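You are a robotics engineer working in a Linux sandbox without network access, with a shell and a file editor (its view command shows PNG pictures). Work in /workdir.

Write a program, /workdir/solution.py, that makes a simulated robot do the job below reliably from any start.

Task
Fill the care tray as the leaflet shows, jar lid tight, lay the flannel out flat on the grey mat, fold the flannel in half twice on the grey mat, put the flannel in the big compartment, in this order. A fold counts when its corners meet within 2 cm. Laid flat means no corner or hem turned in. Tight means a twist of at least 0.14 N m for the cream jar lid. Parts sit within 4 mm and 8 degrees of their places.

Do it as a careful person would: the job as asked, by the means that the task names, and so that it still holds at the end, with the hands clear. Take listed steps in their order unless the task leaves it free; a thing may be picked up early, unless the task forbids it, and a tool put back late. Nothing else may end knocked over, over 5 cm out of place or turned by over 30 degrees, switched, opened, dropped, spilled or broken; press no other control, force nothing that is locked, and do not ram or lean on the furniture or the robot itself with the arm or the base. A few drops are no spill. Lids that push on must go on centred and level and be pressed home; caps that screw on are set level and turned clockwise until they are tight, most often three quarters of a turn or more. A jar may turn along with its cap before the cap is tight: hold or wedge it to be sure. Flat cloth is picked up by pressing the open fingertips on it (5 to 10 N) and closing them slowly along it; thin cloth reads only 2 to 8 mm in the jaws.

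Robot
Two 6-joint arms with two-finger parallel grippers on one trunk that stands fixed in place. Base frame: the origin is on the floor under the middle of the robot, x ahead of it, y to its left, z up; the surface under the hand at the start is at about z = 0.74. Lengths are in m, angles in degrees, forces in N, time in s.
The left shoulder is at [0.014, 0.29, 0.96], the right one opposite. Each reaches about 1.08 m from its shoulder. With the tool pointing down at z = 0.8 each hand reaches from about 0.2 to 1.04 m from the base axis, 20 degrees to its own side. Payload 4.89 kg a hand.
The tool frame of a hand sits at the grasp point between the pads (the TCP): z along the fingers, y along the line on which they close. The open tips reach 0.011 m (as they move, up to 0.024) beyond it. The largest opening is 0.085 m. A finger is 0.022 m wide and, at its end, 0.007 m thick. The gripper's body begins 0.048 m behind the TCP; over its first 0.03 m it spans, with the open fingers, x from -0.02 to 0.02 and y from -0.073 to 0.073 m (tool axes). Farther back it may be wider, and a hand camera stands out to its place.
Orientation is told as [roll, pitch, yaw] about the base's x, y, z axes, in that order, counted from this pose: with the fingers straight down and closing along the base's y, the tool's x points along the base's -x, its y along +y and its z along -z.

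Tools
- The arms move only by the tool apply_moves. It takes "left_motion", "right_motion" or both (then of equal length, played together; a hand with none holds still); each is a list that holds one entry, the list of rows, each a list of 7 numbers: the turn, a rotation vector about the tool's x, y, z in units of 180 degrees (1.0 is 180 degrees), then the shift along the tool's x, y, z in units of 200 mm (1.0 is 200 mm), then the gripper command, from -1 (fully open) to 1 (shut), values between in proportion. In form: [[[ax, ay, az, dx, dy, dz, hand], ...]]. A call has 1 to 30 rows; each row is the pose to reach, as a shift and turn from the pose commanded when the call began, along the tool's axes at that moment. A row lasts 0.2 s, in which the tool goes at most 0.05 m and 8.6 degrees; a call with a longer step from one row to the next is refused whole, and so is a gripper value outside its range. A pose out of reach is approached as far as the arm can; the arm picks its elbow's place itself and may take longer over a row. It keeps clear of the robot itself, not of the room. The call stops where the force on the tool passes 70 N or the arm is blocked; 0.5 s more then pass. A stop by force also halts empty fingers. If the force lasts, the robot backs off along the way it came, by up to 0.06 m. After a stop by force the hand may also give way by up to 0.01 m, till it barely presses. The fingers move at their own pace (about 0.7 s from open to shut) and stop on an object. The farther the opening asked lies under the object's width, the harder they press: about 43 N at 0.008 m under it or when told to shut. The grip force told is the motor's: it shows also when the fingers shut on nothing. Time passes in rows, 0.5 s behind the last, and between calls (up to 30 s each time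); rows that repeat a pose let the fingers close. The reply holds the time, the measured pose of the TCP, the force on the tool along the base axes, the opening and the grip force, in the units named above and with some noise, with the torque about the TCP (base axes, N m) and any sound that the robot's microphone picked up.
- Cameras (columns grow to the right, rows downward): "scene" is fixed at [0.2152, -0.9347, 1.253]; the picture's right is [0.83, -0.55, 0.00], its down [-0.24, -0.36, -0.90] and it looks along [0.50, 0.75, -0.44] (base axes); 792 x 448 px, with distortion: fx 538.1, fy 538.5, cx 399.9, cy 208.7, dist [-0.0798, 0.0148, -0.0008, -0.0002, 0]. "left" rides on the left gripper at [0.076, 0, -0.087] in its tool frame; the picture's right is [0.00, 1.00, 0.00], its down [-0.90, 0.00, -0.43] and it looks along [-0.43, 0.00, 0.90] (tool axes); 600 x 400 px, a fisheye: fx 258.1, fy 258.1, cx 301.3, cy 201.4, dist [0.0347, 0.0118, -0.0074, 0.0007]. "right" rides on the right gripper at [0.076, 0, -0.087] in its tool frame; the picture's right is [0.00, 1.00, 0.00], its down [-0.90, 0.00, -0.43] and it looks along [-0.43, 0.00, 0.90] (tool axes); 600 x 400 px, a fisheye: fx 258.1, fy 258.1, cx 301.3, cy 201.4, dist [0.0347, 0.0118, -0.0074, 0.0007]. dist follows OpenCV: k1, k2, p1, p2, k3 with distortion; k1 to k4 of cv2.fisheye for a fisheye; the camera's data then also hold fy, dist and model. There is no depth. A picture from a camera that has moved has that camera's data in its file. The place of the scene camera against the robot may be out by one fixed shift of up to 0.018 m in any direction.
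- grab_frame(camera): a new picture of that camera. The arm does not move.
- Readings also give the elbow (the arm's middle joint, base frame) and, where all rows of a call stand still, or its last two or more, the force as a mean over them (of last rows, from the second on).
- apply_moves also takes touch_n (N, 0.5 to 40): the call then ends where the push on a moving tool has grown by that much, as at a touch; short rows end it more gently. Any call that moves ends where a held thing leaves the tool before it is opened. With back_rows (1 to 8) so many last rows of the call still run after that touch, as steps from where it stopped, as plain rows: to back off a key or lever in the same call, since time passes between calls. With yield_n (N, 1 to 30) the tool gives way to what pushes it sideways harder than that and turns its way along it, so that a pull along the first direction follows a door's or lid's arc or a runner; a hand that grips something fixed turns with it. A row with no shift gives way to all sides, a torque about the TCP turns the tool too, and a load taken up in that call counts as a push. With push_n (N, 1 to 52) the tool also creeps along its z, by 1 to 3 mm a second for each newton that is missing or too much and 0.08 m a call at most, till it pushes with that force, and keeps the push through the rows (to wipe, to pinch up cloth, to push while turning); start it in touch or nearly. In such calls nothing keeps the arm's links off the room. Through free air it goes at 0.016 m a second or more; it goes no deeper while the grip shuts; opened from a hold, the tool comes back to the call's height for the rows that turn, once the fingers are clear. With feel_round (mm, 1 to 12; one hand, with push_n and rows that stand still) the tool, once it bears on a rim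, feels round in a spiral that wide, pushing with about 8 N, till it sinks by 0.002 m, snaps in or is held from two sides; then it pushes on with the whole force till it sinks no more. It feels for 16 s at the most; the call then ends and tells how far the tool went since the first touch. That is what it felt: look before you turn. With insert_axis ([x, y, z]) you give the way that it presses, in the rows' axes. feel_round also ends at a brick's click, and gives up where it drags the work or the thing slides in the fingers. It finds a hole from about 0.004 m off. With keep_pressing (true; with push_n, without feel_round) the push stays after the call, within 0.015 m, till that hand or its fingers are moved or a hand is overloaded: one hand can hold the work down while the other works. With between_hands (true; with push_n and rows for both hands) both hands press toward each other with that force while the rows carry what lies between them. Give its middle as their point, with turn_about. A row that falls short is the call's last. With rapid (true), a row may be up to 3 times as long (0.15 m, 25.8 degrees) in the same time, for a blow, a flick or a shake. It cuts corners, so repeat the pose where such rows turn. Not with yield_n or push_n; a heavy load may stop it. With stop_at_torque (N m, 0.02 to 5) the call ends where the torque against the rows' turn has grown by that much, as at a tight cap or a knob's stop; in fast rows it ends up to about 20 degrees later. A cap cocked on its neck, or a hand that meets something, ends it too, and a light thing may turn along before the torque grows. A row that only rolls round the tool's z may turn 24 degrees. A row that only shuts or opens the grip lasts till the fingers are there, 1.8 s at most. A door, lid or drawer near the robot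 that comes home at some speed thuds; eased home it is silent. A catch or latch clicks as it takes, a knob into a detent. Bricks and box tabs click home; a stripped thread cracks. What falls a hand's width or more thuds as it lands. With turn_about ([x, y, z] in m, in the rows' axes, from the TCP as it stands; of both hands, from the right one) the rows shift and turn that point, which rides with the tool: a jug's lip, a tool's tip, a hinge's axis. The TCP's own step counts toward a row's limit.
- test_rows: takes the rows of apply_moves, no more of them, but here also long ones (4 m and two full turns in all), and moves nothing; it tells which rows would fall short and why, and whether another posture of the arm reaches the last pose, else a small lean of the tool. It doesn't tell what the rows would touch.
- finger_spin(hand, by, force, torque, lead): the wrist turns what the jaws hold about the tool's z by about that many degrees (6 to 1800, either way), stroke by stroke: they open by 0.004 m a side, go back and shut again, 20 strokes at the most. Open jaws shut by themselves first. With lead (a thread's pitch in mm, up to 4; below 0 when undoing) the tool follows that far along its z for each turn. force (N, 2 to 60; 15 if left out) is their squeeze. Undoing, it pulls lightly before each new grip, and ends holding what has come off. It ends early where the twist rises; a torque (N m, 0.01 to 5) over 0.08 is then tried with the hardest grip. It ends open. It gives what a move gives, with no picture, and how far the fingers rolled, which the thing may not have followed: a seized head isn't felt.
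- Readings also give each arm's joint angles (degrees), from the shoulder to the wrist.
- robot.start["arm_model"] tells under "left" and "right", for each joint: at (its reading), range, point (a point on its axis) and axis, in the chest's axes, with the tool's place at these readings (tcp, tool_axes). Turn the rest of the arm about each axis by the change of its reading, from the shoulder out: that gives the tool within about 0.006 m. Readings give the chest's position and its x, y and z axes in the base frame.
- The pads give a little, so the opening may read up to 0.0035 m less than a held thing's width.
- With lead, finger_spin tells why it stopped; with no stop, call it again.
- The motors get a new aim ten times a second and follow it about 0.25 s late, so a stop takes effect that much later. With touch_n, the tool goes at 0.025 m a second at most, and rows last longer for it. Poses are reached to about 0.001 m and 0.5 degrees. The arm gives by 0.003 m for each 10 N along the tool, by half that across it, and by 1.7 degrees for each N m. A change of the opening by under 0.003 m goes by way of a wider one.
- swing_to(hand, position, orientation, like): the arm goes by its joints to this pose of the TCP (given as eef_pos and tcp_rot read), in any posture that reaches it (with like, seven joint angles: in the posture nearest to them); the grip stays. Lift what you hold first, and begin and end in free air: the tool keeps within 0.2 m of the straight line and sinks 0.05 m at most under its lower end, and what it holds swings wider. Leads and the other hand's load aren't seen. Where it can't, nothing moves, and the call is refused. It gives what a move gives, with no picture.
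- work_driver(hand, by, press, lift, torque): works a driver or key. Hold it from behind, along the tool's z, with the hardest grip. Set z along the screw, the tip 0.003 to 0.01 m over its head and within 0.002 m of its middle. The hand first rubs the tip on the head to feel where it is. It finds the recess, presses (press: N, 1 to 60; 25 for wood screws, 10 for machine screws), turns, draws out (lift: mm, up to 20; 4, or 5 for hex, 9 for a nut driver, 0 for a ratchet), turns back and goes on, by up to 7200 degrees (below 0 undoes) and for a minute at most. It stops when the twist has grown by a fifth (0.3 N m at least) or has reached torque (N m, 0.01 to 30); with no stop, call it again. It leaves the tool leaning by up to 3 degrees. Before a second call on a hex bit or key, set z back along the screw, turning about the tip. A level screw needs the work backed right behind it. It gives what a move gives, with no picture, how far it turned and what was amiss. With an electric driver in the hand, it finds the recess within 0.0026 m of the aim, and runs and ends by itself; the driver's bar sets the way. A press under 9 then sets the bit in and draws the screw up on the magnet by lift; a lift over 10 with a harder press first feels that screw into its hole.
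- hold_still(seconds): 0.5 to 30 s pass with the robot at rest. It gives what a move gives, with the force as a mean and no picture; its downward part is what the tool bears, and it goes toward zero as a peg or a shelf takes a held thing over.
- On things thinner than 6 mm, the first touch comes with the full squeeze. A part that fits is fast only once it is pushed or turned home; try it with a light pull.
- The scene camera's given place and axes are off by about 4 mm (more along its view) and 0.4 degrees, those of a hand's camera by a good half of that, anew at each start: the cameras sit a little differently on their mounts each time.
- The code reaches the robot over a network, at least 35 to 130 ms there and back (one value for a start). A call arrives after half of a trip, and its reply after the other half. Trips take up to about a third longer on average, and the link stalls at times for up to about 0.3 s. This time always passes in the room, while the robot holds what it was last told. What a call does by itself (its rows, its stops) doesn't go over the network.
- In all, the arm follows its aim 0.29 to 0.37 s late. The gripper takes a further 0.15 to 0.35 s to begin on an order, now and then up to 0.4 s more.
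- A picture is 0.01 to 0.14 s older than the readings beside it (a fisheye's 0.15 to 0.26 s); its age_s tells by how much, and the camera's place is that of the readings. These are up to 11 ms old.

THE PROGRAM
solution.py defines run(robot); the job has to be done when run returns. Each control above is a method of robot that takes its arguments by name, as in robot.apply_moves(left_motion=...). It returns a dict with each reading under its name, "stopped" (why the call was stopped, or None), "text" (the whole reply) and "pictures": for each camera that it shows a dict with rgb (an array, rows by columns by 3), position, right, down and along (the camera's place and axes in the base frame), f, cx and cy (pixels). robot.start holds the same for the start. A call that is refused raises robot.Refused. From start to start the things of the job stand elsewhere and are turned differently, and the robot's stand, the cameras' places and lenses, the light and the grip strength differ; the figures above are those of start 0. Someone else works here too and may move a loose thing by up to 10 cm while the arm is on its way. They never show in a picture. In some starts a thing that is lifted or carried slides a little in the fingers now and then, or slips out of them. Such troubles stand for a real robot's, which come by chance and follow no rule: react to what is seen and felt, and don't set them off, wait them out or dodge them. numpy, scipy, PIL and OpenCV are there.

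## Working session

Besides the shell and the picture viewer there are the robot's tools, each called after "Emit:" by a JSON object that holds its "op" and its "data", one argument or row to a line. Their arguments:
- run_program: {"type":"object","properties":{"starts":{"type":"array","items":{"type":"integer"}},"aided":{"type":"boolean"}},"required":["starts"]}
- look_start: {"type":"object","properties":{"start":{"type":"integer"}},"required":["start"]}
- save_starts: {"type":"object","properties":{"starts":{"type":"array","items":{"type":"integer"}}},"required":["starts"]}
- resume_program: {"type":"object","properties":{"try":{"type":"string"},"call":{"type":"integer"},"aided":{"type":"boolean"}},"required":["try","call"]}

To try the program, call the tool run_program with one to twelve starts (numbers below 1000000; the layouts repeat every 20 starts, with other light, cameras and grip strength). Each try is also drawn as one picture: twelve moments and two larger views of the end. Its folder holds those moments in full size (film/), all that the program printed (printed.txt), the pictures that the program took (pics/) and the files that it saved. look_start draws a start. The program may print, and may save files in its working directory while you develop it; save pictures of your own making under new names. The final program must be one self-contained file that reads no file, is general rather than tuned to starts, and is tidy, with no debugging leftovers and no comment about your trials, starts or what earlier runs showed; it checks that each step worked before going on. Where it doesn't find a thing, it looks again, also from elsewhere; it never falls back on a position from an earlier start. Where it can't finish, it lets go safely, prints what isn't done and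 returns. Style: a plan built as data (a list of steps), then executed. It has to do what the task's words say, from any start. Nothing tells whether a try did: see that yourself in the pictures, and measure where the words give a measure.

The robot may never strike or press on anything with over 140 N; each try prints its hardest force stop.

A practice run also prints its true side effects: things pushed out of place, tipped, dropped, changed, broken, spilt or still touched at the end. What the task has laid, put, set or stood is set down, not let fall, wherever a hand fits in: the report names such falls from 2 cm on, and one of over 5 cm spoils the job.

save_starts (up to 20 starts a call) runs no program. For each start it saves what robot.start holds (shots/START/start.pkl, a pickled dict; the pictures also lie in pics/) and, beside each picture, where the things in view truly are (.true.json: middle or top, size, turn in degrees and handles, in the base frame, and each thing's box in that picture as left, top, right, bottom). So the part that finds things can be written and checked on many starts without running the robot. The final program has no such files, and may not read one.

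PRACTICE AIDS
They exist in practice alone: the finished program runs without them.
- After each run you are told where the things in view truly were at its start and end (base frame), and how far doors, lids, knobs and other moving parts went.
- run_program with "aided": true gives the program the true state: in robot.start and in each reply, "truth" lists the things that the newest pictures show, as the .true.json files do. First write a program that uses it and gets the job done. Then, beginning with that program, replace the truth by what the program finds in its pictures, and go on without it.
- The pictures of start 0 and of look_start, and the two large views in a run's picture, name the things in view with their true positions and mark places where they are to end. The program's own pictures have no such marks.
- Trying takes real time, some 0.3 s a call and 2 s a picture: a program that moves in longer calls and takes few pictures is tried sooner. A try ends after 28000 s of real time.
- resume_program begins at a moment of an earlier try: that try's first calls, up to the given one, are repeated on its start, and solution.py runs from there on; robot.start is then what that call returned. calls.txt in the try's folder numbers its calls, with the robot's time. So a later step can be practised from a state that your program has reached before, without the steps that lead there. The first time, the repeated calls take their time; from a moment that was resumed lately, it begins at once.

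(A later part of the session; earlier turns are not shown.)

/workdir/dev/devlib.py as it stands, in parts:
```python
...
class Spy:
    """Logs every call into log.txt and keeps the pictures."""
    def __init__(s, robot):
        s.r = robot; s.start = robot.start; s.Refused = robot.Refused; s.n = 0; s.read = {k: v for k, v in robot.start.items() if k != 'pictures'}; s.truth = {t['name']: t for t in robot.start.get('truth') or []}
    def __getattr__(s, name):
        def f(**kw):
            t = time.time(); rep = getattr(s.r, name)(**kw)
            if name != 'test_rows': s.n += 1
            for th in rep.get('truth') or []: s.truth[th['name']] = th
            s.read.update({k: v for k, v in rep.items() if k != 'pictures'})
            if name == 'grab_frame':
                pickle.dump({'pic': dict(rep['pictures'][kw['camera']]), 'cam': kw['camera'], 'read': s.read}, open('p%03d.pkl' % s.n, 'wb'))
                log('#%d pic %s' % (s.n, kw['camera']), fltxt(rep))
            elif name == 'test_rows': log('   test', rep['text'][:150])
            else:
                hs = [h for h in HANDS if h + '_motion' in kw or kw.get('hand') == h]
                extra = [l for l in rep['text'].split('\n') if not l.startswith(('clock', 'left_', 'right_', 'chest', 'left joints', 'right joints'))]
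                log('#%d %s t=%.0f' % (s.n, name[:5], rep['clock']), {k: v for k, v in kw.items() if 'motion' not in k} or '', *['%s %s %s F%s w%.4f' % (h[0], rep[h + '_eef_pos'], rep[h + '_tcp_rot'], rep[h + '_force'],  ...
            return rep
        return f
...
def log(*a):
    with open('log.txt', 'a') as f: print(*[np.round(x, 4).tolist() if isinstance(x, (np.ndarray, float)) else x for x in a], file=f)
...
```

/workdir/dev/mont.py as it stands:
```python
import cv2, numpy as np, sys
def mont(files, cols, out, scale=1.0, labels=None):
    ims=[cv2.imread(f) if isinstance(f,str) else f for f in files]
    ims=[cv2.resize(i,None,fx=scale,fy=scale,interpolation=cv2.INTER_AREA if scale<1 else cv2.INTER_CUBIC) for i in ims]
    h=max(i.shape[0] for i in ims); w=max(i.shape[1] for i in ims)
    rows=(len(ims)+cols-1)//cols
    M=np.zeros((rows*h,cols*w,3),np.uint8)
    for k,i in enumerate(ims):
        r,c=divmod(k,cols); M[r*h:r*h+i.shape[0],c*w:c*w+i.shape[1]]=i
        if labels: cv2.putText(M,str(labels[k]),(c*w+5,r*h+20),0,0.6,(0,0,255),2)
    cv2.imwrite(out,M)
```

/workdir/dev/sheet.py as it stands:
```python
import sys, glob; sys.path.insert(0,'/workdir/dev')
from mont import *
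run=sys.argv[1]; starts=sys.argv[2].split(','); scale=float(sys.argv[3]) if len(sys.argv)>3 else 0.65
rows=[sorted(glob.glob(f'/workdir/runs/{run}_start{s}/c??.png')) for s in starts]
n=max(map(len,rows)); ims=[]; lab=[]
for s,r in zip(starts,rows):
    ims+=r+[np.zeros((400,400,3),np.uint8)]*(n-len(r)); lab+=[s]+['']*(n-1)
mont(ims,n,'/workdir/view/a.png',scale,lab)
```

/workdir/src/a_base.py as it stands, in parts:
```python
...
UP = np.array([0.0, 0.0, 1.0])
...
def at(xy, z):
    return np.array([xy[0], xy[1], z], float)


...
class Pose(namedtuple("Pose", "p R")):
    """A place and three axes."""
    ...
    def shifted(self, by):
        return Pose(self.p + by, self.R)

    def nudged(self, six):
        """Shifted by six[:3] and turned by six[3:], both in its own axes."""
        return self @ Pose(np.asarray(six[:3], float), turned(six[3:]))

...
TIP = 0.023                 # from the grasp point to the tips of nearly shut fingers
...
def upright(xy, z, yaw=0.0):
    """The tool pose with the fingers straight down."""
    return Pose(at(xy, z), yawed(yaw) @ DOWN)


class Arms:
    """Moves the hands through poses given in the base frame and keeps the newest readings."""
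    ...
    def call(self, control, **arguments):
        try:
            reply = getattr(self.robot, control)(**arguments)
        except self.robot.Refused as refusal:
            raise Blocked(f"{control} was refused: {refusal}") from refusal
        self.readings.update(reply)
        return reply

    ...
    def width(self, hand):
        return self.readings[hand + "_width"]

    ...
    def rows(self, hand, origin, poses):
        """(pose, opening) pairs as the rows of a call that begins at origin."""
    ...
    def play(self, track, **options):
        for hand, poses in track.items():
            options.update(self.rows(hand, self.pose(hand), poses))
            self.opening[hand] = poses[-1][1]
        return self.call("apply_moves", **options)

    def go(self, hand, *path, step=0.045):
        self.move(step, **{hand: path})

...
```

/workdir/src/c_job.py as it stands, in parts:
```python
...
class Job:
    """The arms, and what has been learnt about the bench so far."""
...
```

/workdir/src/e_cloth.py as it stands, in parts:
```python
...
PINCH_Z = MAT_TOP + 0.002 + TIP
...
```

Emit:
{"op": "run_program", "data": {
  "starts": [0,1,3,4,5,6,10,18],
  "aided": true
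}}

```text
start 0: the program ran to its end; ended at 205 s after 78 calls; force stops 0; side effects: none; picture: runs/010_start0/film.png
truly, at the start (base frame, m): care tray middle [0.859, -0.38, 0.756], turned -175.0 degrees; black polish tin middle [0.532, -0.501, 0.751], turned 137.0 degrees; brown polish tin middle [0.39, -0.377, 0.751], turned -32.0 degrees; suede block middle [0.604, -0.297, 0.753], turned -93.0 degrees; horsehair brush middle [0.678, -0.524, 0.756], turned -179.0 degrees; shoe cream jar middle [0.683, -0.407, 0.762], turned 66.0 degrees; cream jar lid middle [0.658, -0.208, 0.747], turned -106.0 degrees; flannel middle [0.67, 0.299, 0.759], its own corners [[0.569, 0.283, 0.743], [0.67, 0.268, 0.741], [0.777, 0.274, 0.741], [0.64, 0.371, 0.741]], 24% lying open; grey mat top [0.628, 0.045, 0.742], turned -90.0 degrees; big compartment top [0.852, -0.308, 0.746], turned -175.0 degrees; heel trim middle [0.601, -0.653, 0.756], turned -90.0 degrees; heel lift middle [0.685, -0.653, 0.752], turned -90.0 degrees; heel block middle [0.517, -0.653, 0.754], turned -90.0 degrees; heel tip middle [0.769, -0.653, 0.758], turned -90.0 degrees; steel shank middle [0.568, -0.731, 0.772], turned -90.0 degrees; cork filler middle [0.693, -0.731, 0.755], turned -90.0 degrees
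truly, at the end (base frame, m): care tray middle [0.859, -0.38, 0.756], turned -175.0 degrees; black polish tin middle [0.532, -0.501, 0.751], turned 137.0 degrees; brown polish tin middle [0.39, -0.377, 0.751], turned -32.0 degrees; suede block middle [0.604, -0.297, 0.753], turned -93.0 degrees; horsehair brush middle [0.678, -0.524, 0.756], turned -179.0 degrees; shoe cream jar middle [0.683, -0.407, 0.762], turned 66.0 degrees; cream jar lid middle [0.658, -0.208, 0.747], turned -106.0 degrees; flannel middle [0.565, 0.263, 0.756], its own corners [[0.625, 0.183, 0.744], [0.606, 0.257, 0.761], [0.51, 0.247, 0.741], [0.605, 0.253, 0.742]], 20% lying open; grey mat top [0.628, 0.045, 0.742], turned -90.0 degrees; big compartment top [0.852, -0.308, 0.746], turned -175.0 degrees; drying sachet middle [0.756, 0.475, 0.748], turned -90.0 degrees; right blue pump middle [0.579, 0.587, 0.781], turned -180.0 degrees; pulp toe form middle [0.756, 0.566, 0.755], turned -180.0 degrees; left blue pump middle [0.668, 0.587, 0.781], turned -180.0 degrees; leaflet middle [0.892, 0.071, 0.873], turned -89.0 degrees; shoe stick middle [0.822, 0.565, 0.759], turned -180.0 degrees
TROUBLE the left hand fell short

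start 1: the program ran to its end; ended at 238 s after 97 calls; force stops 0; side effects: none; picture: runs/010_start1/film.png
truly, at the start (base frame, m): care tray middle [0.606, -0.196, 0.756], turned -88.0 degrees; black polish tin middle [0.585, -0.341, 0.751], turned -90.0 degrees; brown polish tin middle [0.746, -0.432, 0.751], turned 10.0 degrees; suede block middle [0.607, -0.442, 0.753], turned -165.0 degrees; horsehair brush middle [0.704, -0.35, 0.756], turned -16.0 degrees; shoe cream jar middle [0.825, -0.324, 0.762], turned 128.0 degrees; cream jar lid middle [0.521, -0.509, 0.747], turned -135.0 degrees; flannel middle [0.676, 0.332, 0.758], its own corners [[0.576, 0.344, 0.741], [0.675, 0.302, 0.741], [0.76, 0.264, 0.744], [0.683, 0.407, 0.741]], 25% lying open; grey mat top [0.678, 0.095, 0.742], turned -90.0 degrees; big compartment top [0.534, -0.199, 0.746], turned -88.0 degrees; heel trim middle [0.651, -0.603, 0.756], turned -90.0 degrees; heel block middle [0.567, -0.603, 0.754], turned -90.0 degrees; leaflet middle [0.947, 0.12, 0.873], turned -90.0 degrees; heel lift middle [0.735, -0.603, 0.752], turned -90.0 degrees
truly, at the end (base frame, m): care tray middle [0.606, -0.196, 0.756], turned -88.0 degrees; black polish tin middle [0.585, -0.341, 0.751], turned -90.0 degrees; brown polish tin middle [0.746, -0.432, 0.751], turned 10.0 degrees; suede block middle [0.607, -0.442, 0.753], turned -165.0 degrees; horsehair brush middle [0.704, -0.35, 0.756], turned -16.0 degrees; shoe cream jar middle [0.825, -0.324, 0.762], turned 128.0 degrees; cream jar lid middle [0.521, -0.509, 0.747], turned -135.0 degrees; flannel middle [0.554, -0.175, 0.759], its own corners [[0.601, -0.071, 0.78], [0.475, -0.167, 0.75], [0.488, -0.139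, 0.748], [0.603, -0.089, 0.744]], 31% lying open; grey mat top [0.678, 0.095, 0.742], turned -90.0 degrees; big compartment top [0.534, -0.199, 0.746], turned -88.0 degrees; right blue pump middle [0.629, 0.637, 0.781], turned -180.0 degrees; left blue pump middle [0.718, 0.637, 0.781], turned -180.0 degrees; pulp toe form middle [0.806, 0.616, 0.755], turned -180.0 degrees; drying sachet middle [0.806, 0.525, 0.748], turned -90.0 degrees; heel block middle [0.567, -0.603, 0.754], turned -90.0 degrees; pulp toe form middle [0.806, 0.716, 0.755], turned -180.0 degrees

start 3: the program ran to its end; ended at 105 s after 50 calls; force stops 1, the hardest at 70 N; side effects: ct tray is still touched; picture: runs/010_start3/film.png
truly, at the start (base frame, m): care tray middle [0.682, -0.304, 0.756], turned -89.0 degrees; black polish tin middle [0.433, -0.412, 0.751], turned 48.0 degrees; brown polish tin middle [0.594, -0.578, 0.751], turned -95.0 degrees; suede block middle [0.701, -0.591, 0.753], turned 53.0 degrees; horsehair brush middle [0.735, -0.507, 0.756], turned -15.0 degrees; shoe cream jar middle [0.985, -0.354, 0.762], turned 102.0 degrees; cream jar lid middle [0.845, -0.573, 0.747], turned -156.0 degrees; flannel middle [0.737, 0.224, 0.757], its own corners [[0.638, 0.228, 0.744], [0.723, 0.189, 0.741], [0.832, 0.16, 0.743], [0.72, 0.274, 0.741]], 25% lying open; grey mat top [0.728, -0.005, 0.742], turned -90.0 degrees; big compartment top [0.61, -0.305, 0.746], turned -89.0 degrees; heel block middle [0.617, -0.703, 0.754], turned -90.0 degrees; heel trim middle [0.701, -0.703, 0.756], turned -90.0 degrees; leaflet middle [0.992, 0.0, 0.873], turned -92.0 degrees; steel shank middle [0.668, -0.781, 0.772], turned -90.0 degrees; heel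 lift middle [0.785, -0.703, 0.752], turned -90.0 degrees; parts board middle [0.743, -0.785, 0.765], turned -90.0 degrees
truly, at the end (base frame, m): care tray middle [0.684, -0.303, 0.756], turned -90.0 degrees; black polish tin middle [0.433, -0.412, 0.751], turned 48.0 degrees; brown polish tin middle [0.594, -0.578, 0.751], turned -95.0 degrees; suede block middle [0.701, -0.591, 0.753], turned 53.0 degrees; horsehair brush middle [0.735, -0.507, 0.756], turned -15.0 degrees; shoe cream jar middle [0.985, -0.354, 0.762], turned 102.0 degrees; cream jar lid middle [0.845, -0.573, 0.747], turned -156.0 degrees; flannel middle [0.781, -0.037, 0.746], its own corners [[0.739, -0.206, 0.741], [0.654, 0.023, 0.743], [0.844, 0.139, 0.744], [0.748, -0.08, 0.745]], 66% lying open; grey mat top [0.728, -0.005, 0.742], turned -90.0 degrees; big compartment top [0.612, -0.304, 0.746], turned -90.0 degrees; leaflet middle [0.992, 0.0, 0.873], turned -92.0 degrees
TROUBLE stopped in row 2 (right hand): the held thing left the tool; the commanded pose is now the measured one

start 4: the program ran to its end; ended at 208 s after 86 calls; force stops 0; side effects: none; picture: runs/010_start4/film.png
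truly, at the start (base frame, m): care tray middle [0.743, -0.176, 0.756], turned -90.0 degrees; black polish tin middle [0.415, -0.23, 0.751], turned -91.0 degrees; brown polish tin middle [0.913, -0.408, 0.751], turned -96.0 degrees; suede block middle [0.819, -0.429, 0.753], turned -97.0 degrees; horsehair brush middle [0.484, -0.439, 0.756], turned -147.0 degrees; shoe cream jar middle [0.661, -0.383, 0.762], turned 11.0 degrees; cream jar lid middle [0.861, -0.339, 0.747], turned -174.0 degrees; flannel middle [0.73, 0.397, 0.753], its own corners [[0.619, 0.367, 0.747], [0.734, 0.355, 0.741], [0.838, 0.38, 0.741], [0.737, 0.518, 0.741]], 30% lying open; grey mat top [0.728, 0.145, 0.742], turned -90.0 degrees; big compartment top [0.671, -0.177, 0.746], turned -90.0 degrees; heel block middle [0.617, -0.553, 0.754], turned -90.0 degrees; heel trim middle [0.701, -0.553, 0.756], turned -90.0 degrees; leaflet middle [0.99, 0.155, 0.873], turned -89.0 degrees; drying sachet middle [0.856, 0.575, 0.748], turned -90.0 degrees; heel lift middle [0.785, -0.553, 0.752], turned -90.0 degrees
truly, at the end (base frame, m): care tray middle [0.743, -0.176, 0.756], turned -90.0 degrees; black polish tin middle [0.415, -0.23, 0.751], turned -91.0 degrees; brown polish tin middle [0.913, -0.408, 0.751], turned -96.0 degrees; suede block middle [0.819, -0.429, 0.753], turned -97.0 degrees; horsehair brush middle [0.484, -0.439, 0.756], turned -147.0 degrees; shoe cream jar middle [0.661, -0.383, 0.762], turned 11.0 degrees; cream jar lid middle [0.861, -0.339, 0.747], turned -174.0 degrees; flannel middle [0.682, -0.135, 0.76], its own corners [[0.702, 0.002, 0.751], [0.746, -0.019, 0.743], [0.584, -0.194, 0.747], [0.598, -0.176, 0.752]], 34% lying open; grey mat top [0.728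, 0.145, 0.742], turned -90.0 degrees; big compartment top [0.671, -0.177, 0.746], turned -90.0 degrees; right blue pump middle [0.679, 0.686, 0.781], turned 180.0 degrees; left blue pump middle [0.768, 0.686, 0.781], turned 180.0 degrees; heel trim middle [0.701, -0.553, 0.756], turned -90.0 degrees; heel lift middle [0.785, -0.553, 0.752], turned -90.0 degrees; heel block middle [0.617, -0.553, 0.754], turned -90.0 degrees; leaflet middle [0.99, 0.155, 0.873], turned -89.0 degrees

start 5: the program ran to its end; ended at 284 s after 112 calls; force stops 0; side effects: none; picture: runs/010_start5/film.png
truly, at the start (base frame, m): care tray middle [0.674, -0.254, 0.756], turned -99.0 degrees; black polish tin middle [0.961, -0.513, 0.751], turned -45.0 degrees; brown polish tin middle [0.74, -0.529, 0.751], turned -77.0 degrees; suede block middle [0.894, -0.427, 0.753], turned -27.0 degrees; horsehair brush middle [0.758, -0.426, 0.756], turned -171.0 degrees; shoe cream jar middle [0.956, -0.366, 0.762], turned -9.0 degrees; cream jar lid middle [0.631, -0.463, 0.747], turned -158.0 degrees; flannel middle [0.797, 0.316, 0.754], its own corners [[0.697, 0.268, 0.741], [0.805, 0.264, 0.741], [0.912, 0.301, 0.741], [0.788, 0.404, 0.743]], 33% lying open; grey mat top [0.778, 0.045, 0.742], turned -90.0 degrees; big compartment top [0.603, -0.242, 0.746], turned -99.0 degrees; heel block middle [0.667, -0.653, 0.754], turned -90.0 degrees
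truly, at the end (base frame, m): care tray middle [0.677, -0.276, 0.756], turned -96.0 degrees; black polish tin middle [0.961, -0.513, 0.751], turned -45.0 degrees; brown polish tin middle [0.74, -0.529, 0.751], turned -77.0 degrees; suede block middle [0.894, -0.427, 0.753], turned -27.0 degrees; horsehair brush middle [0.758, -0.426, 0.756], turned -171.0 degrees; shoe cream jar middle [0.956, -0.366, 0.762], turned -9.0 degrees; cream jar lid middle [0.631, -0.463, 0.747], turned -158.0 degrees; flannel middle [0.602, -0.239, 0.761], its own corners [[0.664, -0.269, 0.747], [0.605, -0.244, 0.776], [0.55, -0.101, 0.741], [0.659, -0.147, 0.749]], 38% lying open; grey mat top [0.778, 0.045, 0.742], turned -90.0 degrees; big compartment top [0.605, -0.269, 0.746], turned -96.0 degrees; right blue pump middle [0.729, 0.586, 0.781], turned 180.0 degrees; heel block middle [0.667, -0.653, 0.754], turned -90.0 degrees; left blue pump middle [0.818, 0.586, 0.781], turned 180.0 degrees; heel trim middle [0.751, -0.653, 0.756], turned -90.0 degrees

start 6: the program ran to its end; ended at 291 s after 110 calls; force stops 0; side effects: none; picture: runs/010_start6/film.png
truly, at the start (base frame, m): care tray middle [0.648, -0.305, 0.756], turned -90.0 degrees; black polish tin middle [0.65, -0.553, 0.751], turned -160.0 degrees; brown polish tin middle [0.491, -0.607, 0.751], turned 75.0 degrees; suede block middle [0.509, -0.496, 0.753], turned 22.0 degrees; horsehair brush middle [0.621, -0.475, 0.756], turned 12.0 degrees; shoe cream jar middle [0.887, -0.401, 0.762], turned 19.0 degrees; cream jar lid middle [0.359, -0.337, 0.747], turned 45.0 degrees; flannel middle [0.586, 0.249, 0.756], its own corners [[0.46, 0.221, 0.741], [0.575, 0.203, 0.741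], [0.696, 0.224, 0.741], [0.538, 0.331, 0.741]], 33% lying open; grey mat top [0.628, -0.005, 0.742], turned -90.0 degrees; big compartment top [0.576, -0.305, 0.746], turned -90.0 degrees; heel trim middle [0.601, -0.703, 0.756], turned -90.0 degrees; leaflet middle [0.897, 0.02, 0.873], turned -90.0 degrees; heel lift middle [0.685, -0.703, 0.752], turned -90.0 degrees; heel block middle [0.517, -0.703, 0.754], turned -90.0 degrees; heel tip middle [0.769, -0.703, 0.758], turned -90.0 degrees; steel shank middle [0.568, -0.781, 0.772], turned -90.0 degrees
truly, at the end (base frame, m): care tray middle [0.648, -0.305, 0.756], turned -90.0 degrees; black polish tin middle [0.65, -0.553, 0.751], turned -160.0 degrees; brown polish tin middle [0.491, -0.607, 0.751], turned 75.0 degrees; suede block middle [0.509, -0.496, 0.753], turned 22.0 degrees; horsehair brush middle [0.621, -0.475, 0.756], turned 12.0 degrees; shoe cream jar middle [0.887, -0.401, 0.762], turned 19.0 degrees; cream jar lid middle [0.359, -0.337, 0.747], turned 45.0 degrees; flannel middle [0.589, -0.287, 0.759], its own corners [[0.487, -0.291, 0.747], [0.648, -0.198, 0.781], [0.619, -0.17, 0.767], [0.531, -0.249, 0.747]], 32% lying open; grey mat top [0.628, -0.005, 0.742], turned -90.0 degrees; big compartment top [0.576, -0.305, 0.746], turned -90.0 degrees; right blue pump middle [0.579, 0.537, 0.781], turned -180.0 degrees; left blue pump middle [0.668, 0.537, 0.781], turned -180.0 degrees; pulp toe form middle [0.756, 0.516, 0.755], turned -180.0 degrees; drying sachet middle [0.756, 0.425, 0.748], turned -90.0 degrees; pulp toe form middle [0.756, 0.616, 0.755], turned -180.0 degrees; shoe stick middle [0.822, 0.515, 0.759], turned -180.0 degrees

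start 10: the program ran to its end; ended at 271 s after 108 calls; force stops 0; side effects: none; picture: runs/010_start10/film.png
truly, at the start (base frame, m): care tray middle [0.682, -0.25, 0.756], turned -91.0 degrees; black polish tin middle [0.652, -0.46, 0.751], turned -117.0 degrees; brown polish tin middle [0.69, -0.56, 0.751], turned 166.0 degrees; suede block middle [0.899, -0.513, 0.753], turned -180.0 degrees; horsehair brush middle [0.393, -0.385, 0.756], turned 15.0 degrees; shoe cream jar middle [0.83, -0.396, 0.762], turned -109.0 degrees; cream jar lid middle [0.777, -0.49, 0.747], turned -97.0 degrees; flannel middle [0.735, 0.324, 0.756], its own corners [[0.634, 0.346, 0.744], [0.722, 0.289, 0.741], [0.829, 0.265, 0.741], [0.745, 0.393, 0.741]], 27% lying open; grey mat top [0.728, 0.045, 0.742], turned -90.0 degrees; big compartment top [0.61, -0.249, 0.746], turned -91.0 degrees; heel block middle [0.617, -0.653, 0.754], turned -90.0 degrees; heel trim middle [0.701, -0.653, 0.756], turned -90.0 degrees; heel lift middle [0.785, -0.653, 0.752], turned -90.0 degrees; steel shank middle [0.667, -0.731, 0.772], turned -90.0 degrees; heel tip middle [0.869, -0.653, 0.758], turned -90.0 degrees; cork filler middle [0.793, -0.731, 0.755], turned -90.0 degrees
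truly, at the end (base frame, m): care tray middle [0.682, -0.25, 0.756], turned -91.0 degrees; black polish tin middle [0.652, -0.46, 0.751], turned -117.0 degrees; brown polish tin middle [0.69, -0.56, 0.751], turned 166.0 degrees; suede block middle [0.899, -0.513, 0.753], turned -180.0 degrees; horsehair brush middle [0.393, -0.385, 0.756], turned 15.0 degrees; shoe cream jar middle [0.83, -0.396, 0.762], turned -109.0 degrees; cream jar lid middle [0.777, -0.49, 0.747], turned -97.0 degrees; flannel middle [0.618, -0.237, 0.76], its own corners [[0.564, -0.174, 0.748], [0.542, -0.217, 0.747], [0.659, -0.171, 0.747], [0.654, -0.22, 0.755]], 26% lying open; grey mat top [0.728, 0.045, 0.742], turned -90.0 degrees; big compartment top [0.61, -0.249, 0.746], turned -91.0 degrees; right blue pump middle [0.679, 0.586, 0.781], turned 180.0 degrees; left blue pump middle [0.768, 0.586, 0.781], turned 180.0 degrees; heel block middle [0.617, -0.653, 0.754], turned -90.0 degrees; heel trim middle [0.701, -0.653, 0.756], turned -90.0 degrees

start 18: the program ran to its end; ended at 168 s after 73 calls; force stops 0; side effects: none; picture: runs/010_start18/film.png
truly, at the start (base frame, m): care tray middle [0.698, -0.255, 0.756], turned -90.0 degrees; black polish tin middle [0.443, -0.33, 0.751], turned 129.0 degrees; brown polish tin middle [0.471, -0.477, 0.751], turned 80.0 degrees; suede block middle [0.901, -0.528, 0.753], turned 121.0 degrees; horsehair brush middle [0.663, -0.436, 0.756], turned 169.0 degrees; shoe cream jar middle [0.931, -0.319, 0.762], turned -36.0 degrees; cream jar lid middle [0.756, -0.566, 0.747], turned 57.0 degrees; flannel middle [0.717, 0.319, 0.757], its own corners [[0.612, 0.338, 0.743], [0.708, 0.295, 0.741],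 [0.802, 0.247, 0.741], [0.726, 0.395, 0.741]], 26% lying open; grey mat top [0.678, 0.045, 0.742], turned -90.0 degrees; big compartment top [0.626, -0.255, 0.746], turned -90.0 degrees; leaflet middle [0.944, 0.075, 0.873], turned -90.0 degrees; drying sachet middle [0.806, 0.475, 0.748], turned -90.0 degrees; heel block middle [0.567, -0.653, 0.754], turned -90.0 degrees
truly, at the end (base frame, m): care tray middle [0.698, -0.255, 0.756], turned -90.0 degrees; black polish tin middle [0.443, -0.33, 0.751], turned 129.0 degrees; brown polish tin middle [0.471, -0.477, 0.751], turned 80.0 degrees; suede block middle [0.901, -0.528, 0.753], turned 121.0 degrees; horsehair brush middle [0.663, -0.436, 0.756], turned 169.0 degrees; shoe cream jar middle [0.931, -0.319, 0.762], turned -36.0 degrees; cream jar lid middle [0.756, -0.566, 0.747], turned 57.0 degrees; flannel middle [0.606, 0.21, 0.752], its own corners [[0.623, 0.279, 0.744], [0.705, 0.187, 0.767], [0.578, 0.114, 0.743], [0.673, 0.187, 0.744]], 29% lying open; grey mat top [0.678, 0.045, 0.742], turned -90.0 degrees; big compartment top [0.626, -0.255, 0.746], turned -90.0 degrees; leaflet middle [0.944, 0.075, 0.873], turned -90.0 degrees; drying sachet middle [0.806, 0.475, 0.748], turned -90.0 degrees; right blue pump middle [0.629, 0.587, 0.781], turned -180.0 degrees; pulp toe form middle [0.806, 0.566, 0.755], turned -180.0 degrees; left blue pump middle [0.718, 0.587, 0.781], turned -180.0 degrees
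TROUBLE the right hand fell short
```

```bash
cd /workdir; python3 dev/sheet.py 010 0,1,3,4,5,6,10,18 0.5; grep -h BLOCKED runs/010_*/log.txt | sort | uniq -c
```

```text
      1 BLOCKED stopped in row 12 (right hand): the held thing left the tool; the commanded pose is now the measured one
      1 BLOCKED stopped in row 22 (left hand): the held thing left the tool; the commanded pose is now the measured one
      1 BLOCKED stopped in row 3 (right hand): the force on the tool passed its limit at 70 N (the readings are from after the stop); the commanded pose is now the measured one
      1 BLOCKED the right hand fell short
```

View /workdir/view/a.png

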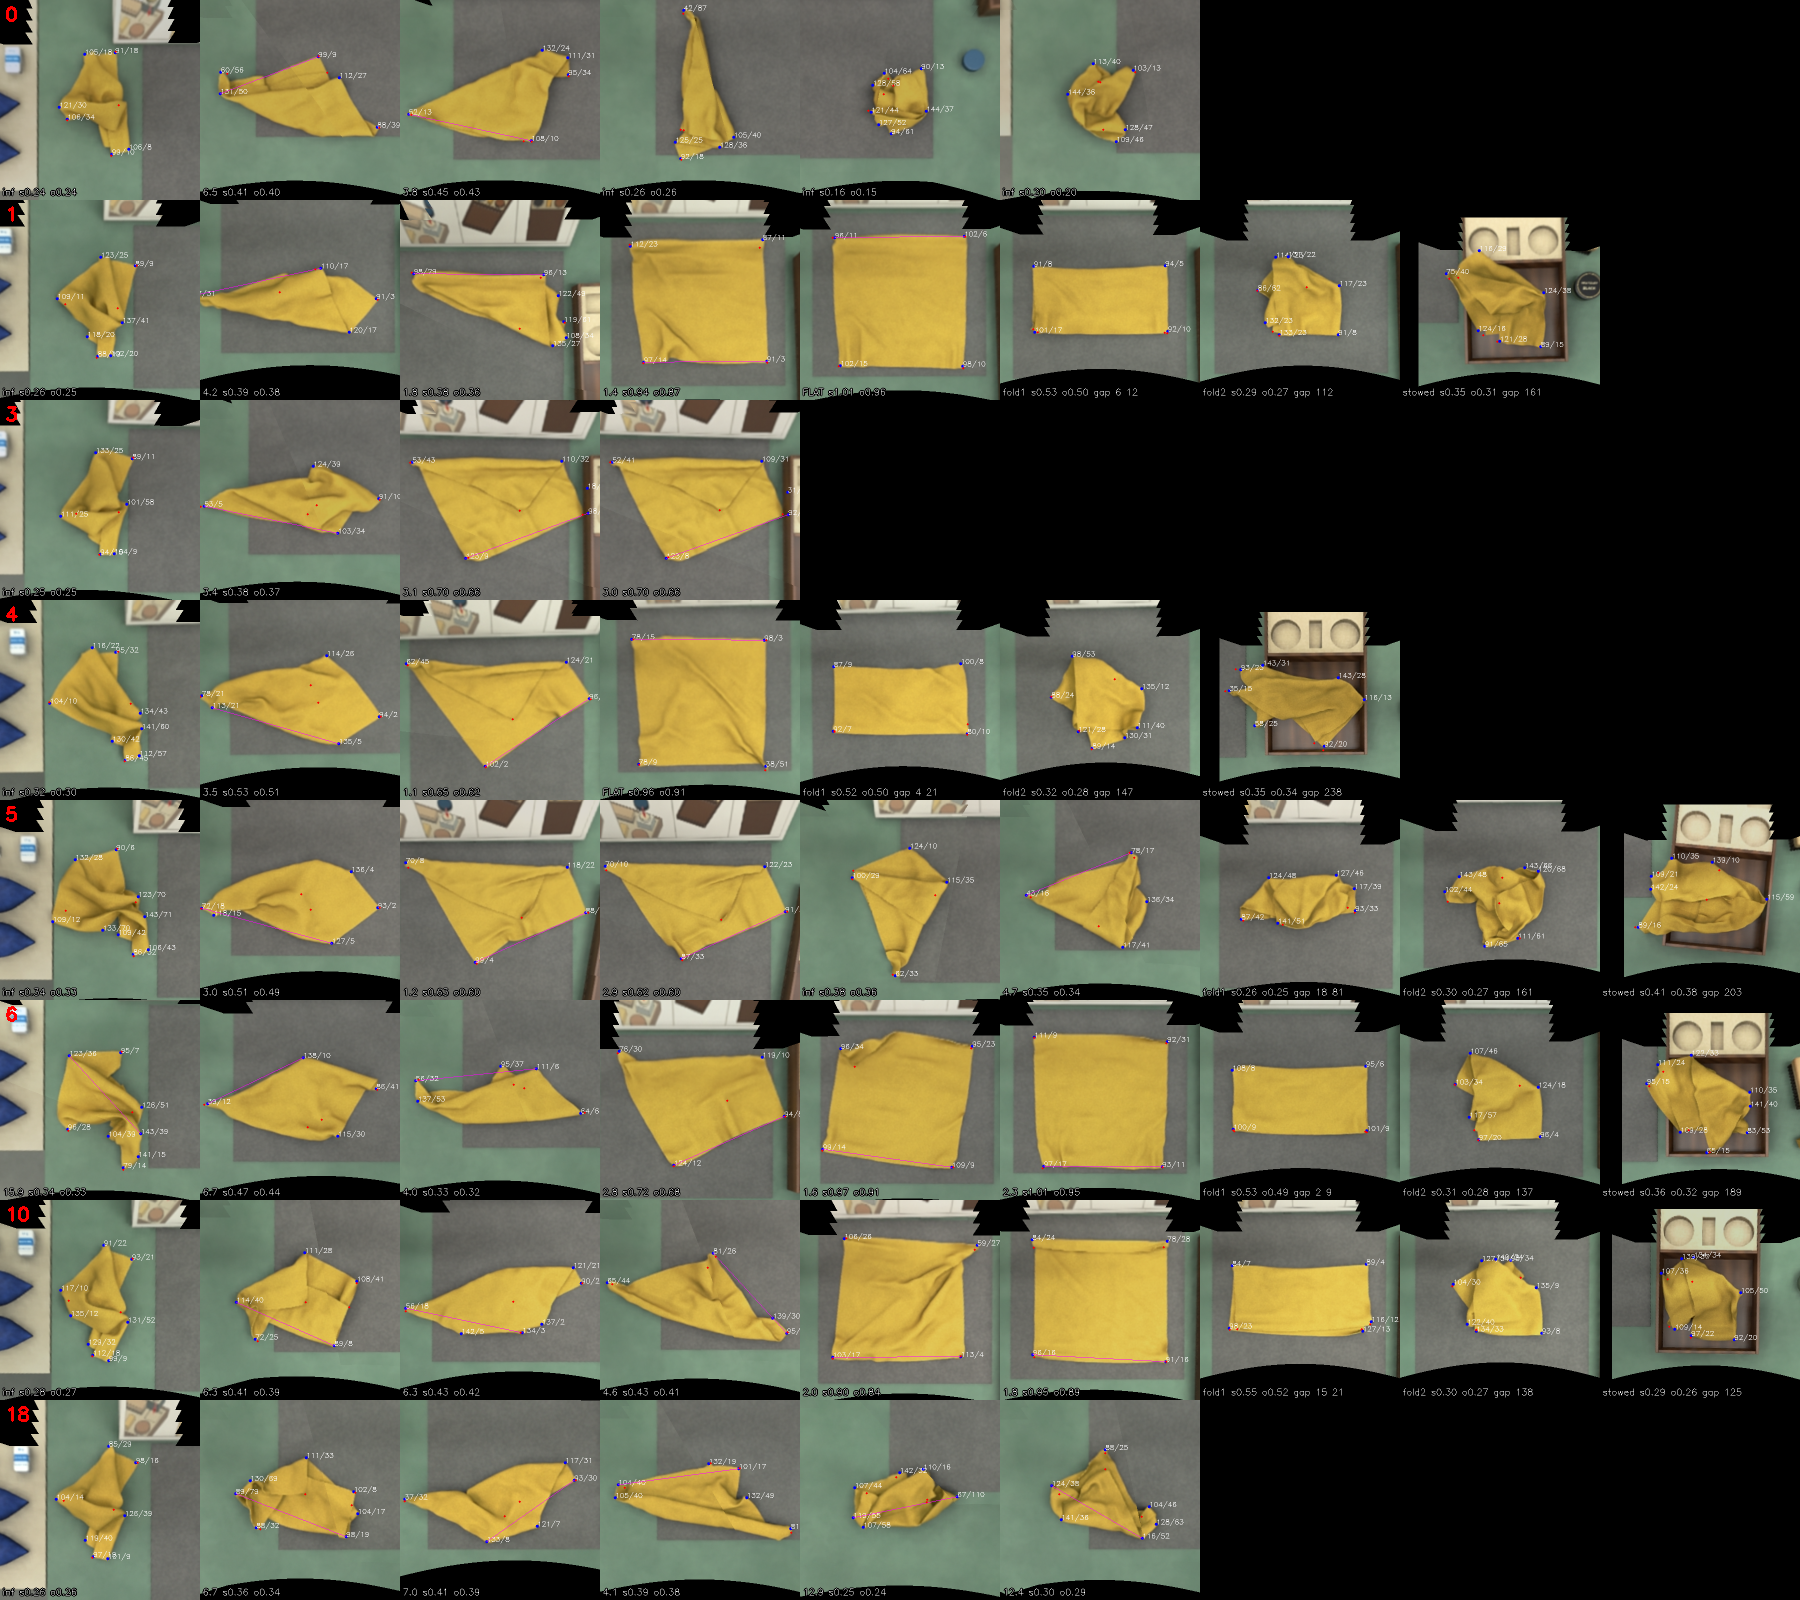

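```bash
cd /workdir; for s in 1 4 6 10; do echo "== $s"; grep -n "push_n': 7" runs/010_start$s/log.txt | tail -3 | sed 's/\[[-0-9., ]*\] \[[-0-9., ]*\] F/F/g' | cut -c1-150; grep "SHOW.*\(FLAT\|fold\)" runs/010_start$s/log.txt | cut -c1-200; done; python3 - <<'E'
import sys; sys.path.insert(0,'dev')
from mont import *; import glob
fs=[glob.glob(f'runs/010_start{s}/s??.png')[0] for s in (1,4,6,10)]
mont(fs,2,'view/a.png',1.0)
E
grep -B3 BLOCKED runs/010_start0/log.txt | cut -c1-260
```

```text
== 1
77:#65 apply t=167 {'push_n': 7} l F[1.6, -0.2, 6.6] w0.0020 r F[0.3, 0.6, 7.9] w0.0020
89:#76 apply t=195 {'push_n': 7} l F[-0.4, -0.7, 6.8] w0.0018
103:#89 apply t=223 {'push_n': 7} r F[0.4, 2.0, 4.9] w0.0020
SHOW 59 FLAT s1.01 o0.96 FL [[0.791, 0.228, 0.747], [0.534, 0.216, 0.743], [0.53, -0.033, 0.743], [0.793, -0.037, 0.746]] open 0.96 top 0.753
SHOW 72 fold1 s0.53 o0.50 gap 6 12 FL [[0.613, 0.228, 0.757], [0.607, 0.219, 0.763], [0.605, -0.04, 0.747], [0.606, -0.035, 0.743]] open 0.5 top 0.766
SHOW 84 fold2 s0.29 o0.27 gap 112 FL [[0.68, 0.183, 0.753], [0.59, 0.139, 0.746], [0.598, 0.152, 0.747], [0.687, 0.084, 0.743]] open 0.27 top 0.799
== 4
64:#54 apply t=128 {'push_n': 7} l F[-1.8, -0.1, 6.9] w0.0018 r F[-0.3, 1.8, 7.2] w0.0063
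76:#65 apply t=163 {'push_n': 7} l F[0.9, -1.1, 5.8] w0.0024
90:#78 apply t=191 {'push_n': 7} r F[0.1, 1.7, 6.8] w0.0022
SHOW 48 FLAT s0.96 o0.91 FL [[0.828, 0.287, 0.75], [0.826, 0.021, 0.743], [0.566, 0.023, 0.755], [0.577, 0.275, 0.749]] open 0.91 top 0.758
SHOW 61 fold1 s0.52 o0.50 gap 4 21 FL [[0.655, 0.273, 0.743], [0.67, 0.007, 0.743], [0.649, 0.008, 0.749], [0.656, 0.274, 0.747]] open 0.5 top 0.759
SHOW 73 fold2 s0.32 o0.28 gap 147 FL [[0.716, 0.248, 0.743], [0.751, 0.121, 0.743], [0.611, 0.167, 0.744], [0.648, 0.192, 0.764]] open 0.28 top 0.792
== 6
92:#78 apply t=222 {'push_n': 7} l F[-3.0, -0.3, 7.8] w0.0021 r F[-0.3, -0.2, 6.4] w0.0018
104:#89 apply t=249 {'push_n': 7} l F[-0.2, -0.6, 9.4] w0.0022
118:#102 apply t=277 {'push_n': 7} r F[-0.7, -2.2, 6.7] w0.0021
SHOW 85 fold1 s0.53 o0.49 gap 2 9 FL [[0.557, 0.126, 0.747], [0.559, 0.128, 0.747], [0.555, -0.139, 0.743], [0.556, -0.136, 0.752]] open 0.49 top 0.756
SHOW 97 fold2 s0.31 o0.28 gap 137 FL [[0.537, 0.031, 0.743], [0.648, 0.078, 0.749], [0.646, -0.052, 0.743], [0.557, 0.039, 0.744]] open 0.28 top 0.782
== 10
90:#76 apply t=197 {'push_n': 7} l F[0.3, -1.2, 5.6] w0.0047 r F[2.3, -1.7, 8.0] w0.0024
102:#87 apply t=229 {'push_n': 7} l F[-0.1, -1.4, 6.2] w0.0024
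116:#100 apply t=256 {'push_n': 7} r F[-1.2, -3.3, 8.4] w0.0039
SHOW 83 fold1 s0.55 o0.52 gap 15 21 FL [[0.671, -0.098, 0.745], [0.661, 0.168, 0.745], [0.66, 0.183, 0.743], [0.661, -0.081, 0.753]] open 0.52 top 0.754
SHOW 95 fold2 s0.30 o0.27 gap 138 FL [[0.656, 0.096, 0.743], [0.655, 0.096, 0.745], [0.743, 0.144, 0.743], [0.76, 0.007, 0.755]] open 0.27 top 0.794
#53 apply t=133  l [0.7413, 0.1532, 0.7675] [-0.1, -0.1, 43.4] F[-0.3, 0.3, 0.3] w0.0335
#54 apply t=141 {'push_n': 7} l [0.7414, 0.1529, 0.7662] [0.0, 0.0, 43.3] F[-1.8, 0.3, 7.5] w0.0091
#55 apply t=147  l [0.5766, -0.0633, 1.1381] [0.2, 0.0, -82.9] F[0.4, 0.3, 0.5] w0.0001 stopped in row 22 (left hand): the held thing left the tool; the commanded pose is now the measured one
BLOCKED stopped in row 22 (left hand): the held thing left the tool; the commanded pose is now the measured one
```

View /workdir/view/a.png

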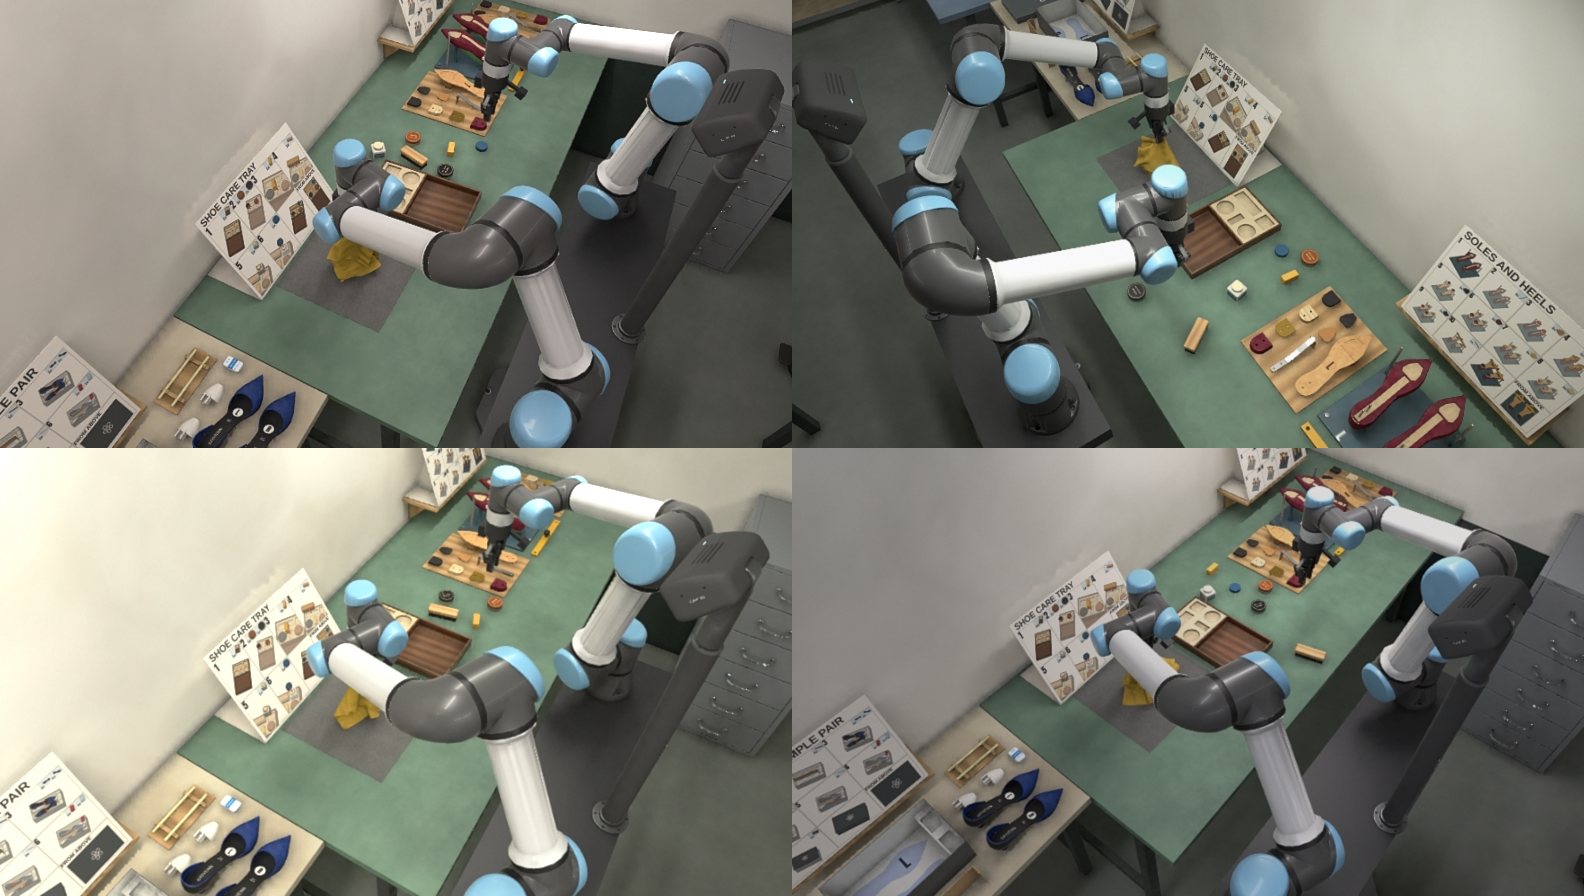

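```bash
cd /workdir
cat > dev/t7.py <<'E'
def crop(job, hand):
    rgb = job.arms.call('grab_frame', camera=hand)['pictures'][hand]['rgb']; return np.ascontiguousarray(rgb[130:330, 170:430, ::-1])
def test_pinch(job, hand, xy, yaw, opening, push, shift, tag, tilt=0, n=8, lift=0.035):
    arms = job.arms
    def P_(z, xy=xy):
        pose = upright(xy, z, yaw); pose = pose.nudged([0, 0, 0, 0, np.radians(tilt), 0]); return pose.shifted(-TIP * (UP + pose.R[:, 2]))
    arms.go(hand, P_(0.83), opening); arms.go(hand, P_(PINCH_Z + 0.015), step=0.03); ims = [crop(job, hand)]
    arms.go(hand, P_(PINCH_Z + 0.002), step=0.006)
    p0 = arms.pose(hand); sh = [1] * 4 + list(np.linspace(1, 0, n + 1)[1:])
    arms.play({hand: [(p0.shifted(at(np.array(shift) * (1 - s), 0)), s * opening) for s in sh]}, push_n=push)
    w = arms.width(hand); ims.append(crop(job, hand))
    try: arms.go(hand, arms.pose(hand).shifted(lift * UP), step=0.01)
    except Blocked as e: log(e)
    w2 = arms.width(hand); ims.append(crop(job, hand))
    cv2.putText(ims[0], tag, (3, 14), 0, 0.45, (255, 255, 255), 1); cv2.putText(ims[1], 'w %.1f %.1f' % (w * 1e3, w2 * 1e3), (3, 14), 0, 0.5, (255, 255, 255), 1)
    arms.go(hand, P_(PINCH_Z + 0.004), step=0.01); arms.go(hand, opening); arms.go(hand, P_(0.81)); ims.append(crop(job, hand))
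    print(tag, w, w2); return np.hstack(ims)
def run(robot):
    robot = Spy(robot); job = Job(Arms(robot)); job.mat = Pose(np.array([0.628, -0.005, 0.742]), np.eye(3)); rows = []
    exec(open('/workdir/dev/exp.py').read(), {**globals(), **locals()})
    cv2.imwrite('/workdir/view/e.png', np.vstack(rows))
E
cat > dev/exp.py <<'E'
X = 0.555
rows.append(test_pinch(job, 'left', np.array([X + 0.017, 0.075]), -90, 0.05, 7, (0, 0), 'across sym'))
rows.append(test_pinch(job, 'left', np.array([X + 0.017, -0.005]), -90, 0.05, 7, (0.025, 0), 'across asym'))
rows.append(test_pinch(job, 'left', np.array([X + 0.006, -0.085]), 0, 0.04, 20, (0, 0), 'along 20N'))
rows.append(test_pinch(job, 'left', np.array([X + 0.07, 0.128 - 0.017]), 0, 0.05, 15, (0, -0.025), 'end asym 15N'))
rows.append(test_pinch(job, 'left', np.array([0.685 - 0.012, -0.005]), 0, 0.034, 7, (0, 0), 'spine along'))
E
cat src/a_base.py src/b_view.py src/c_job.py src/e_cloth.py dev/devlib.py dev/t7.py > solution.py; python3 -c "import solution"; sed -n 84,87p runs/010_start6/calls.txt | cut -c1-150
```

```text
84 239.8 s apply_moves
85 239.8 s grab_frame
86 241.7 s apply_moves
87 242.9 s apply_moves
```

Emit:
{"op": "resume_program", "data": {
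  "try": "010_start6",
  "call": 85,
  "aided": true
}}

```text
start 6: the program ran to its end; ended at 324 s after 60 calls; force stops 0; side effects: none; picture: runs/011_start6/film.png
truly, at the start (base frame, m): care tray middle [0.648, -0.305, 0.756], turned -90.0 degrees; black polish tin middle [0.65, -0.553, 0.751], turned -160.0 degrees; brown polish tin middle [0.491, -0.607, 0.751], turned 75.0 degrees; suede block middle [0.509, -0.496, 0.753], turned 22.0 degrees; horsehair brush middle [0.621, -0.475, 0.756], turned 12.0 degrees; shoe cream jar middle [0.887, -0.401, 0.762], turned 19.0 degrees; cream jar lid middle [0.359, -0.337, 0.747], turned 45.0 degrees; flannel middle [0.586, 0.249, 0.756], its own corners [[0.46, 0.221, 0.741], [0.575, 0.203, 0.741], [0.696, 0.224, 0.741], [0.538, 0.331, 0.741]], 33% lying open; grey mat top [0.628, -0.005, 0.742], turned -90.0 degrees; big compartment top [0.576, -0.305, 0.746], turned -90.0 degrees; heel trim middle [0.601, -0.703, 0.756], turned -90.0 degrees; leaflet middle [0.897, 0.02, 0.873], turned -90.0 degrees; heel lift middle [0.685, -0.703, 0.752], turned -90.0 degrees; heel block middle [0.517, -0.703, 0.754], turned -90.0 degrees; heel tip middle [0.769, -0.703, 0.758], turned -90.0 degrees; steel shank middle [0.568, -0.781, 0.772], turned -90.0 degrees
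truly, at the end (base frame, m): care tray middle [0.648, -0.305, 0.756], turned -90.0 degrees; black polish tin middle [0.65, -0.553, 0.751], turned -160.0 degrees; brown polish tin middle [0.491, -0.607, 0.751], turned 75.0 degrees; suede block middle [0.509, -0.496, 0.753], turned 22.0 degrees; horsehair brush middle [0.621, -0.475, 0.756], turned 12.0 degrees; shoe cream jar middle [0.887, -0.401, 0.762], turned 19.0 degrees; cream jar lid middle [0.359, -0.337, 0.747], turned 45.0 degrees; flannel middle [0.613, 0.006, 0.75], its own corners [[0.565, 0.113, 0.743], [0.567, 0.121, 0.743], [0.557, -0.115, 0.743], [0.555, -0.106, 0.749]], 41% lying open; grey mat top [0.628, -0.005, 0.742], turned -90.0 degrees; big compartment top [0.576, -0.305, 0.746], turned -90.0 degrees; leaflet middle [0.897, 0.02, 0.873], turned -90.0 degrees; heel block middle [0.517, -0.703, 0.754], turned -90.0 degrees; heel trim middle [0.601, -0.703, 0.756], turned -90.0 degrees; steel shank middle [0.568, -0.781, 0.772], turned -90.0 degrees; heel lift middle [0.685, -0.703, 0.752], turned -90.0 degrees; drying sachet middle [0.756, 0.425, 0.748], turned -90.0 degrees
across sym 0.0034 0.0034
across asym 0.0084 0.0084
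along 20N 0.0051 0.004
end asym 15N 0.0063 0.0065
spine along 0.0027 0.0027
```

View /workdir/view/e.png

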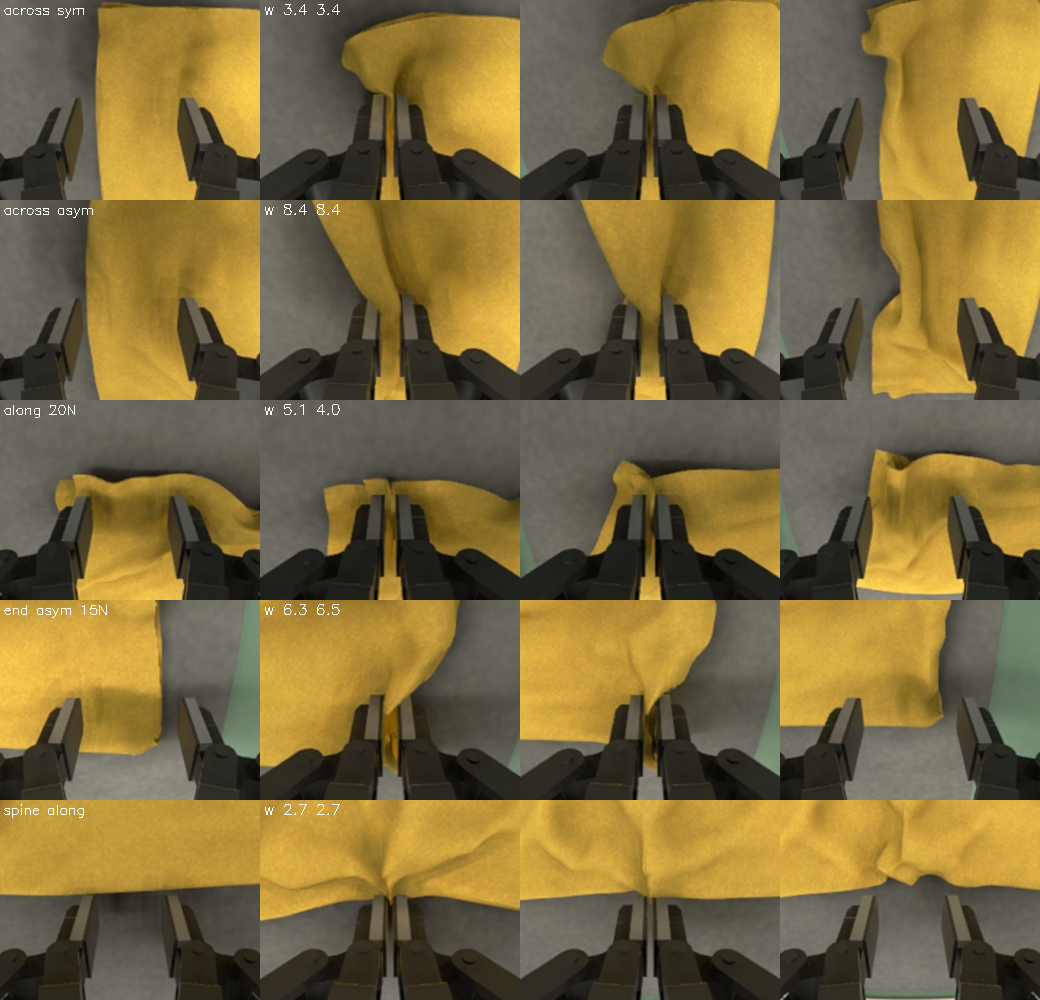

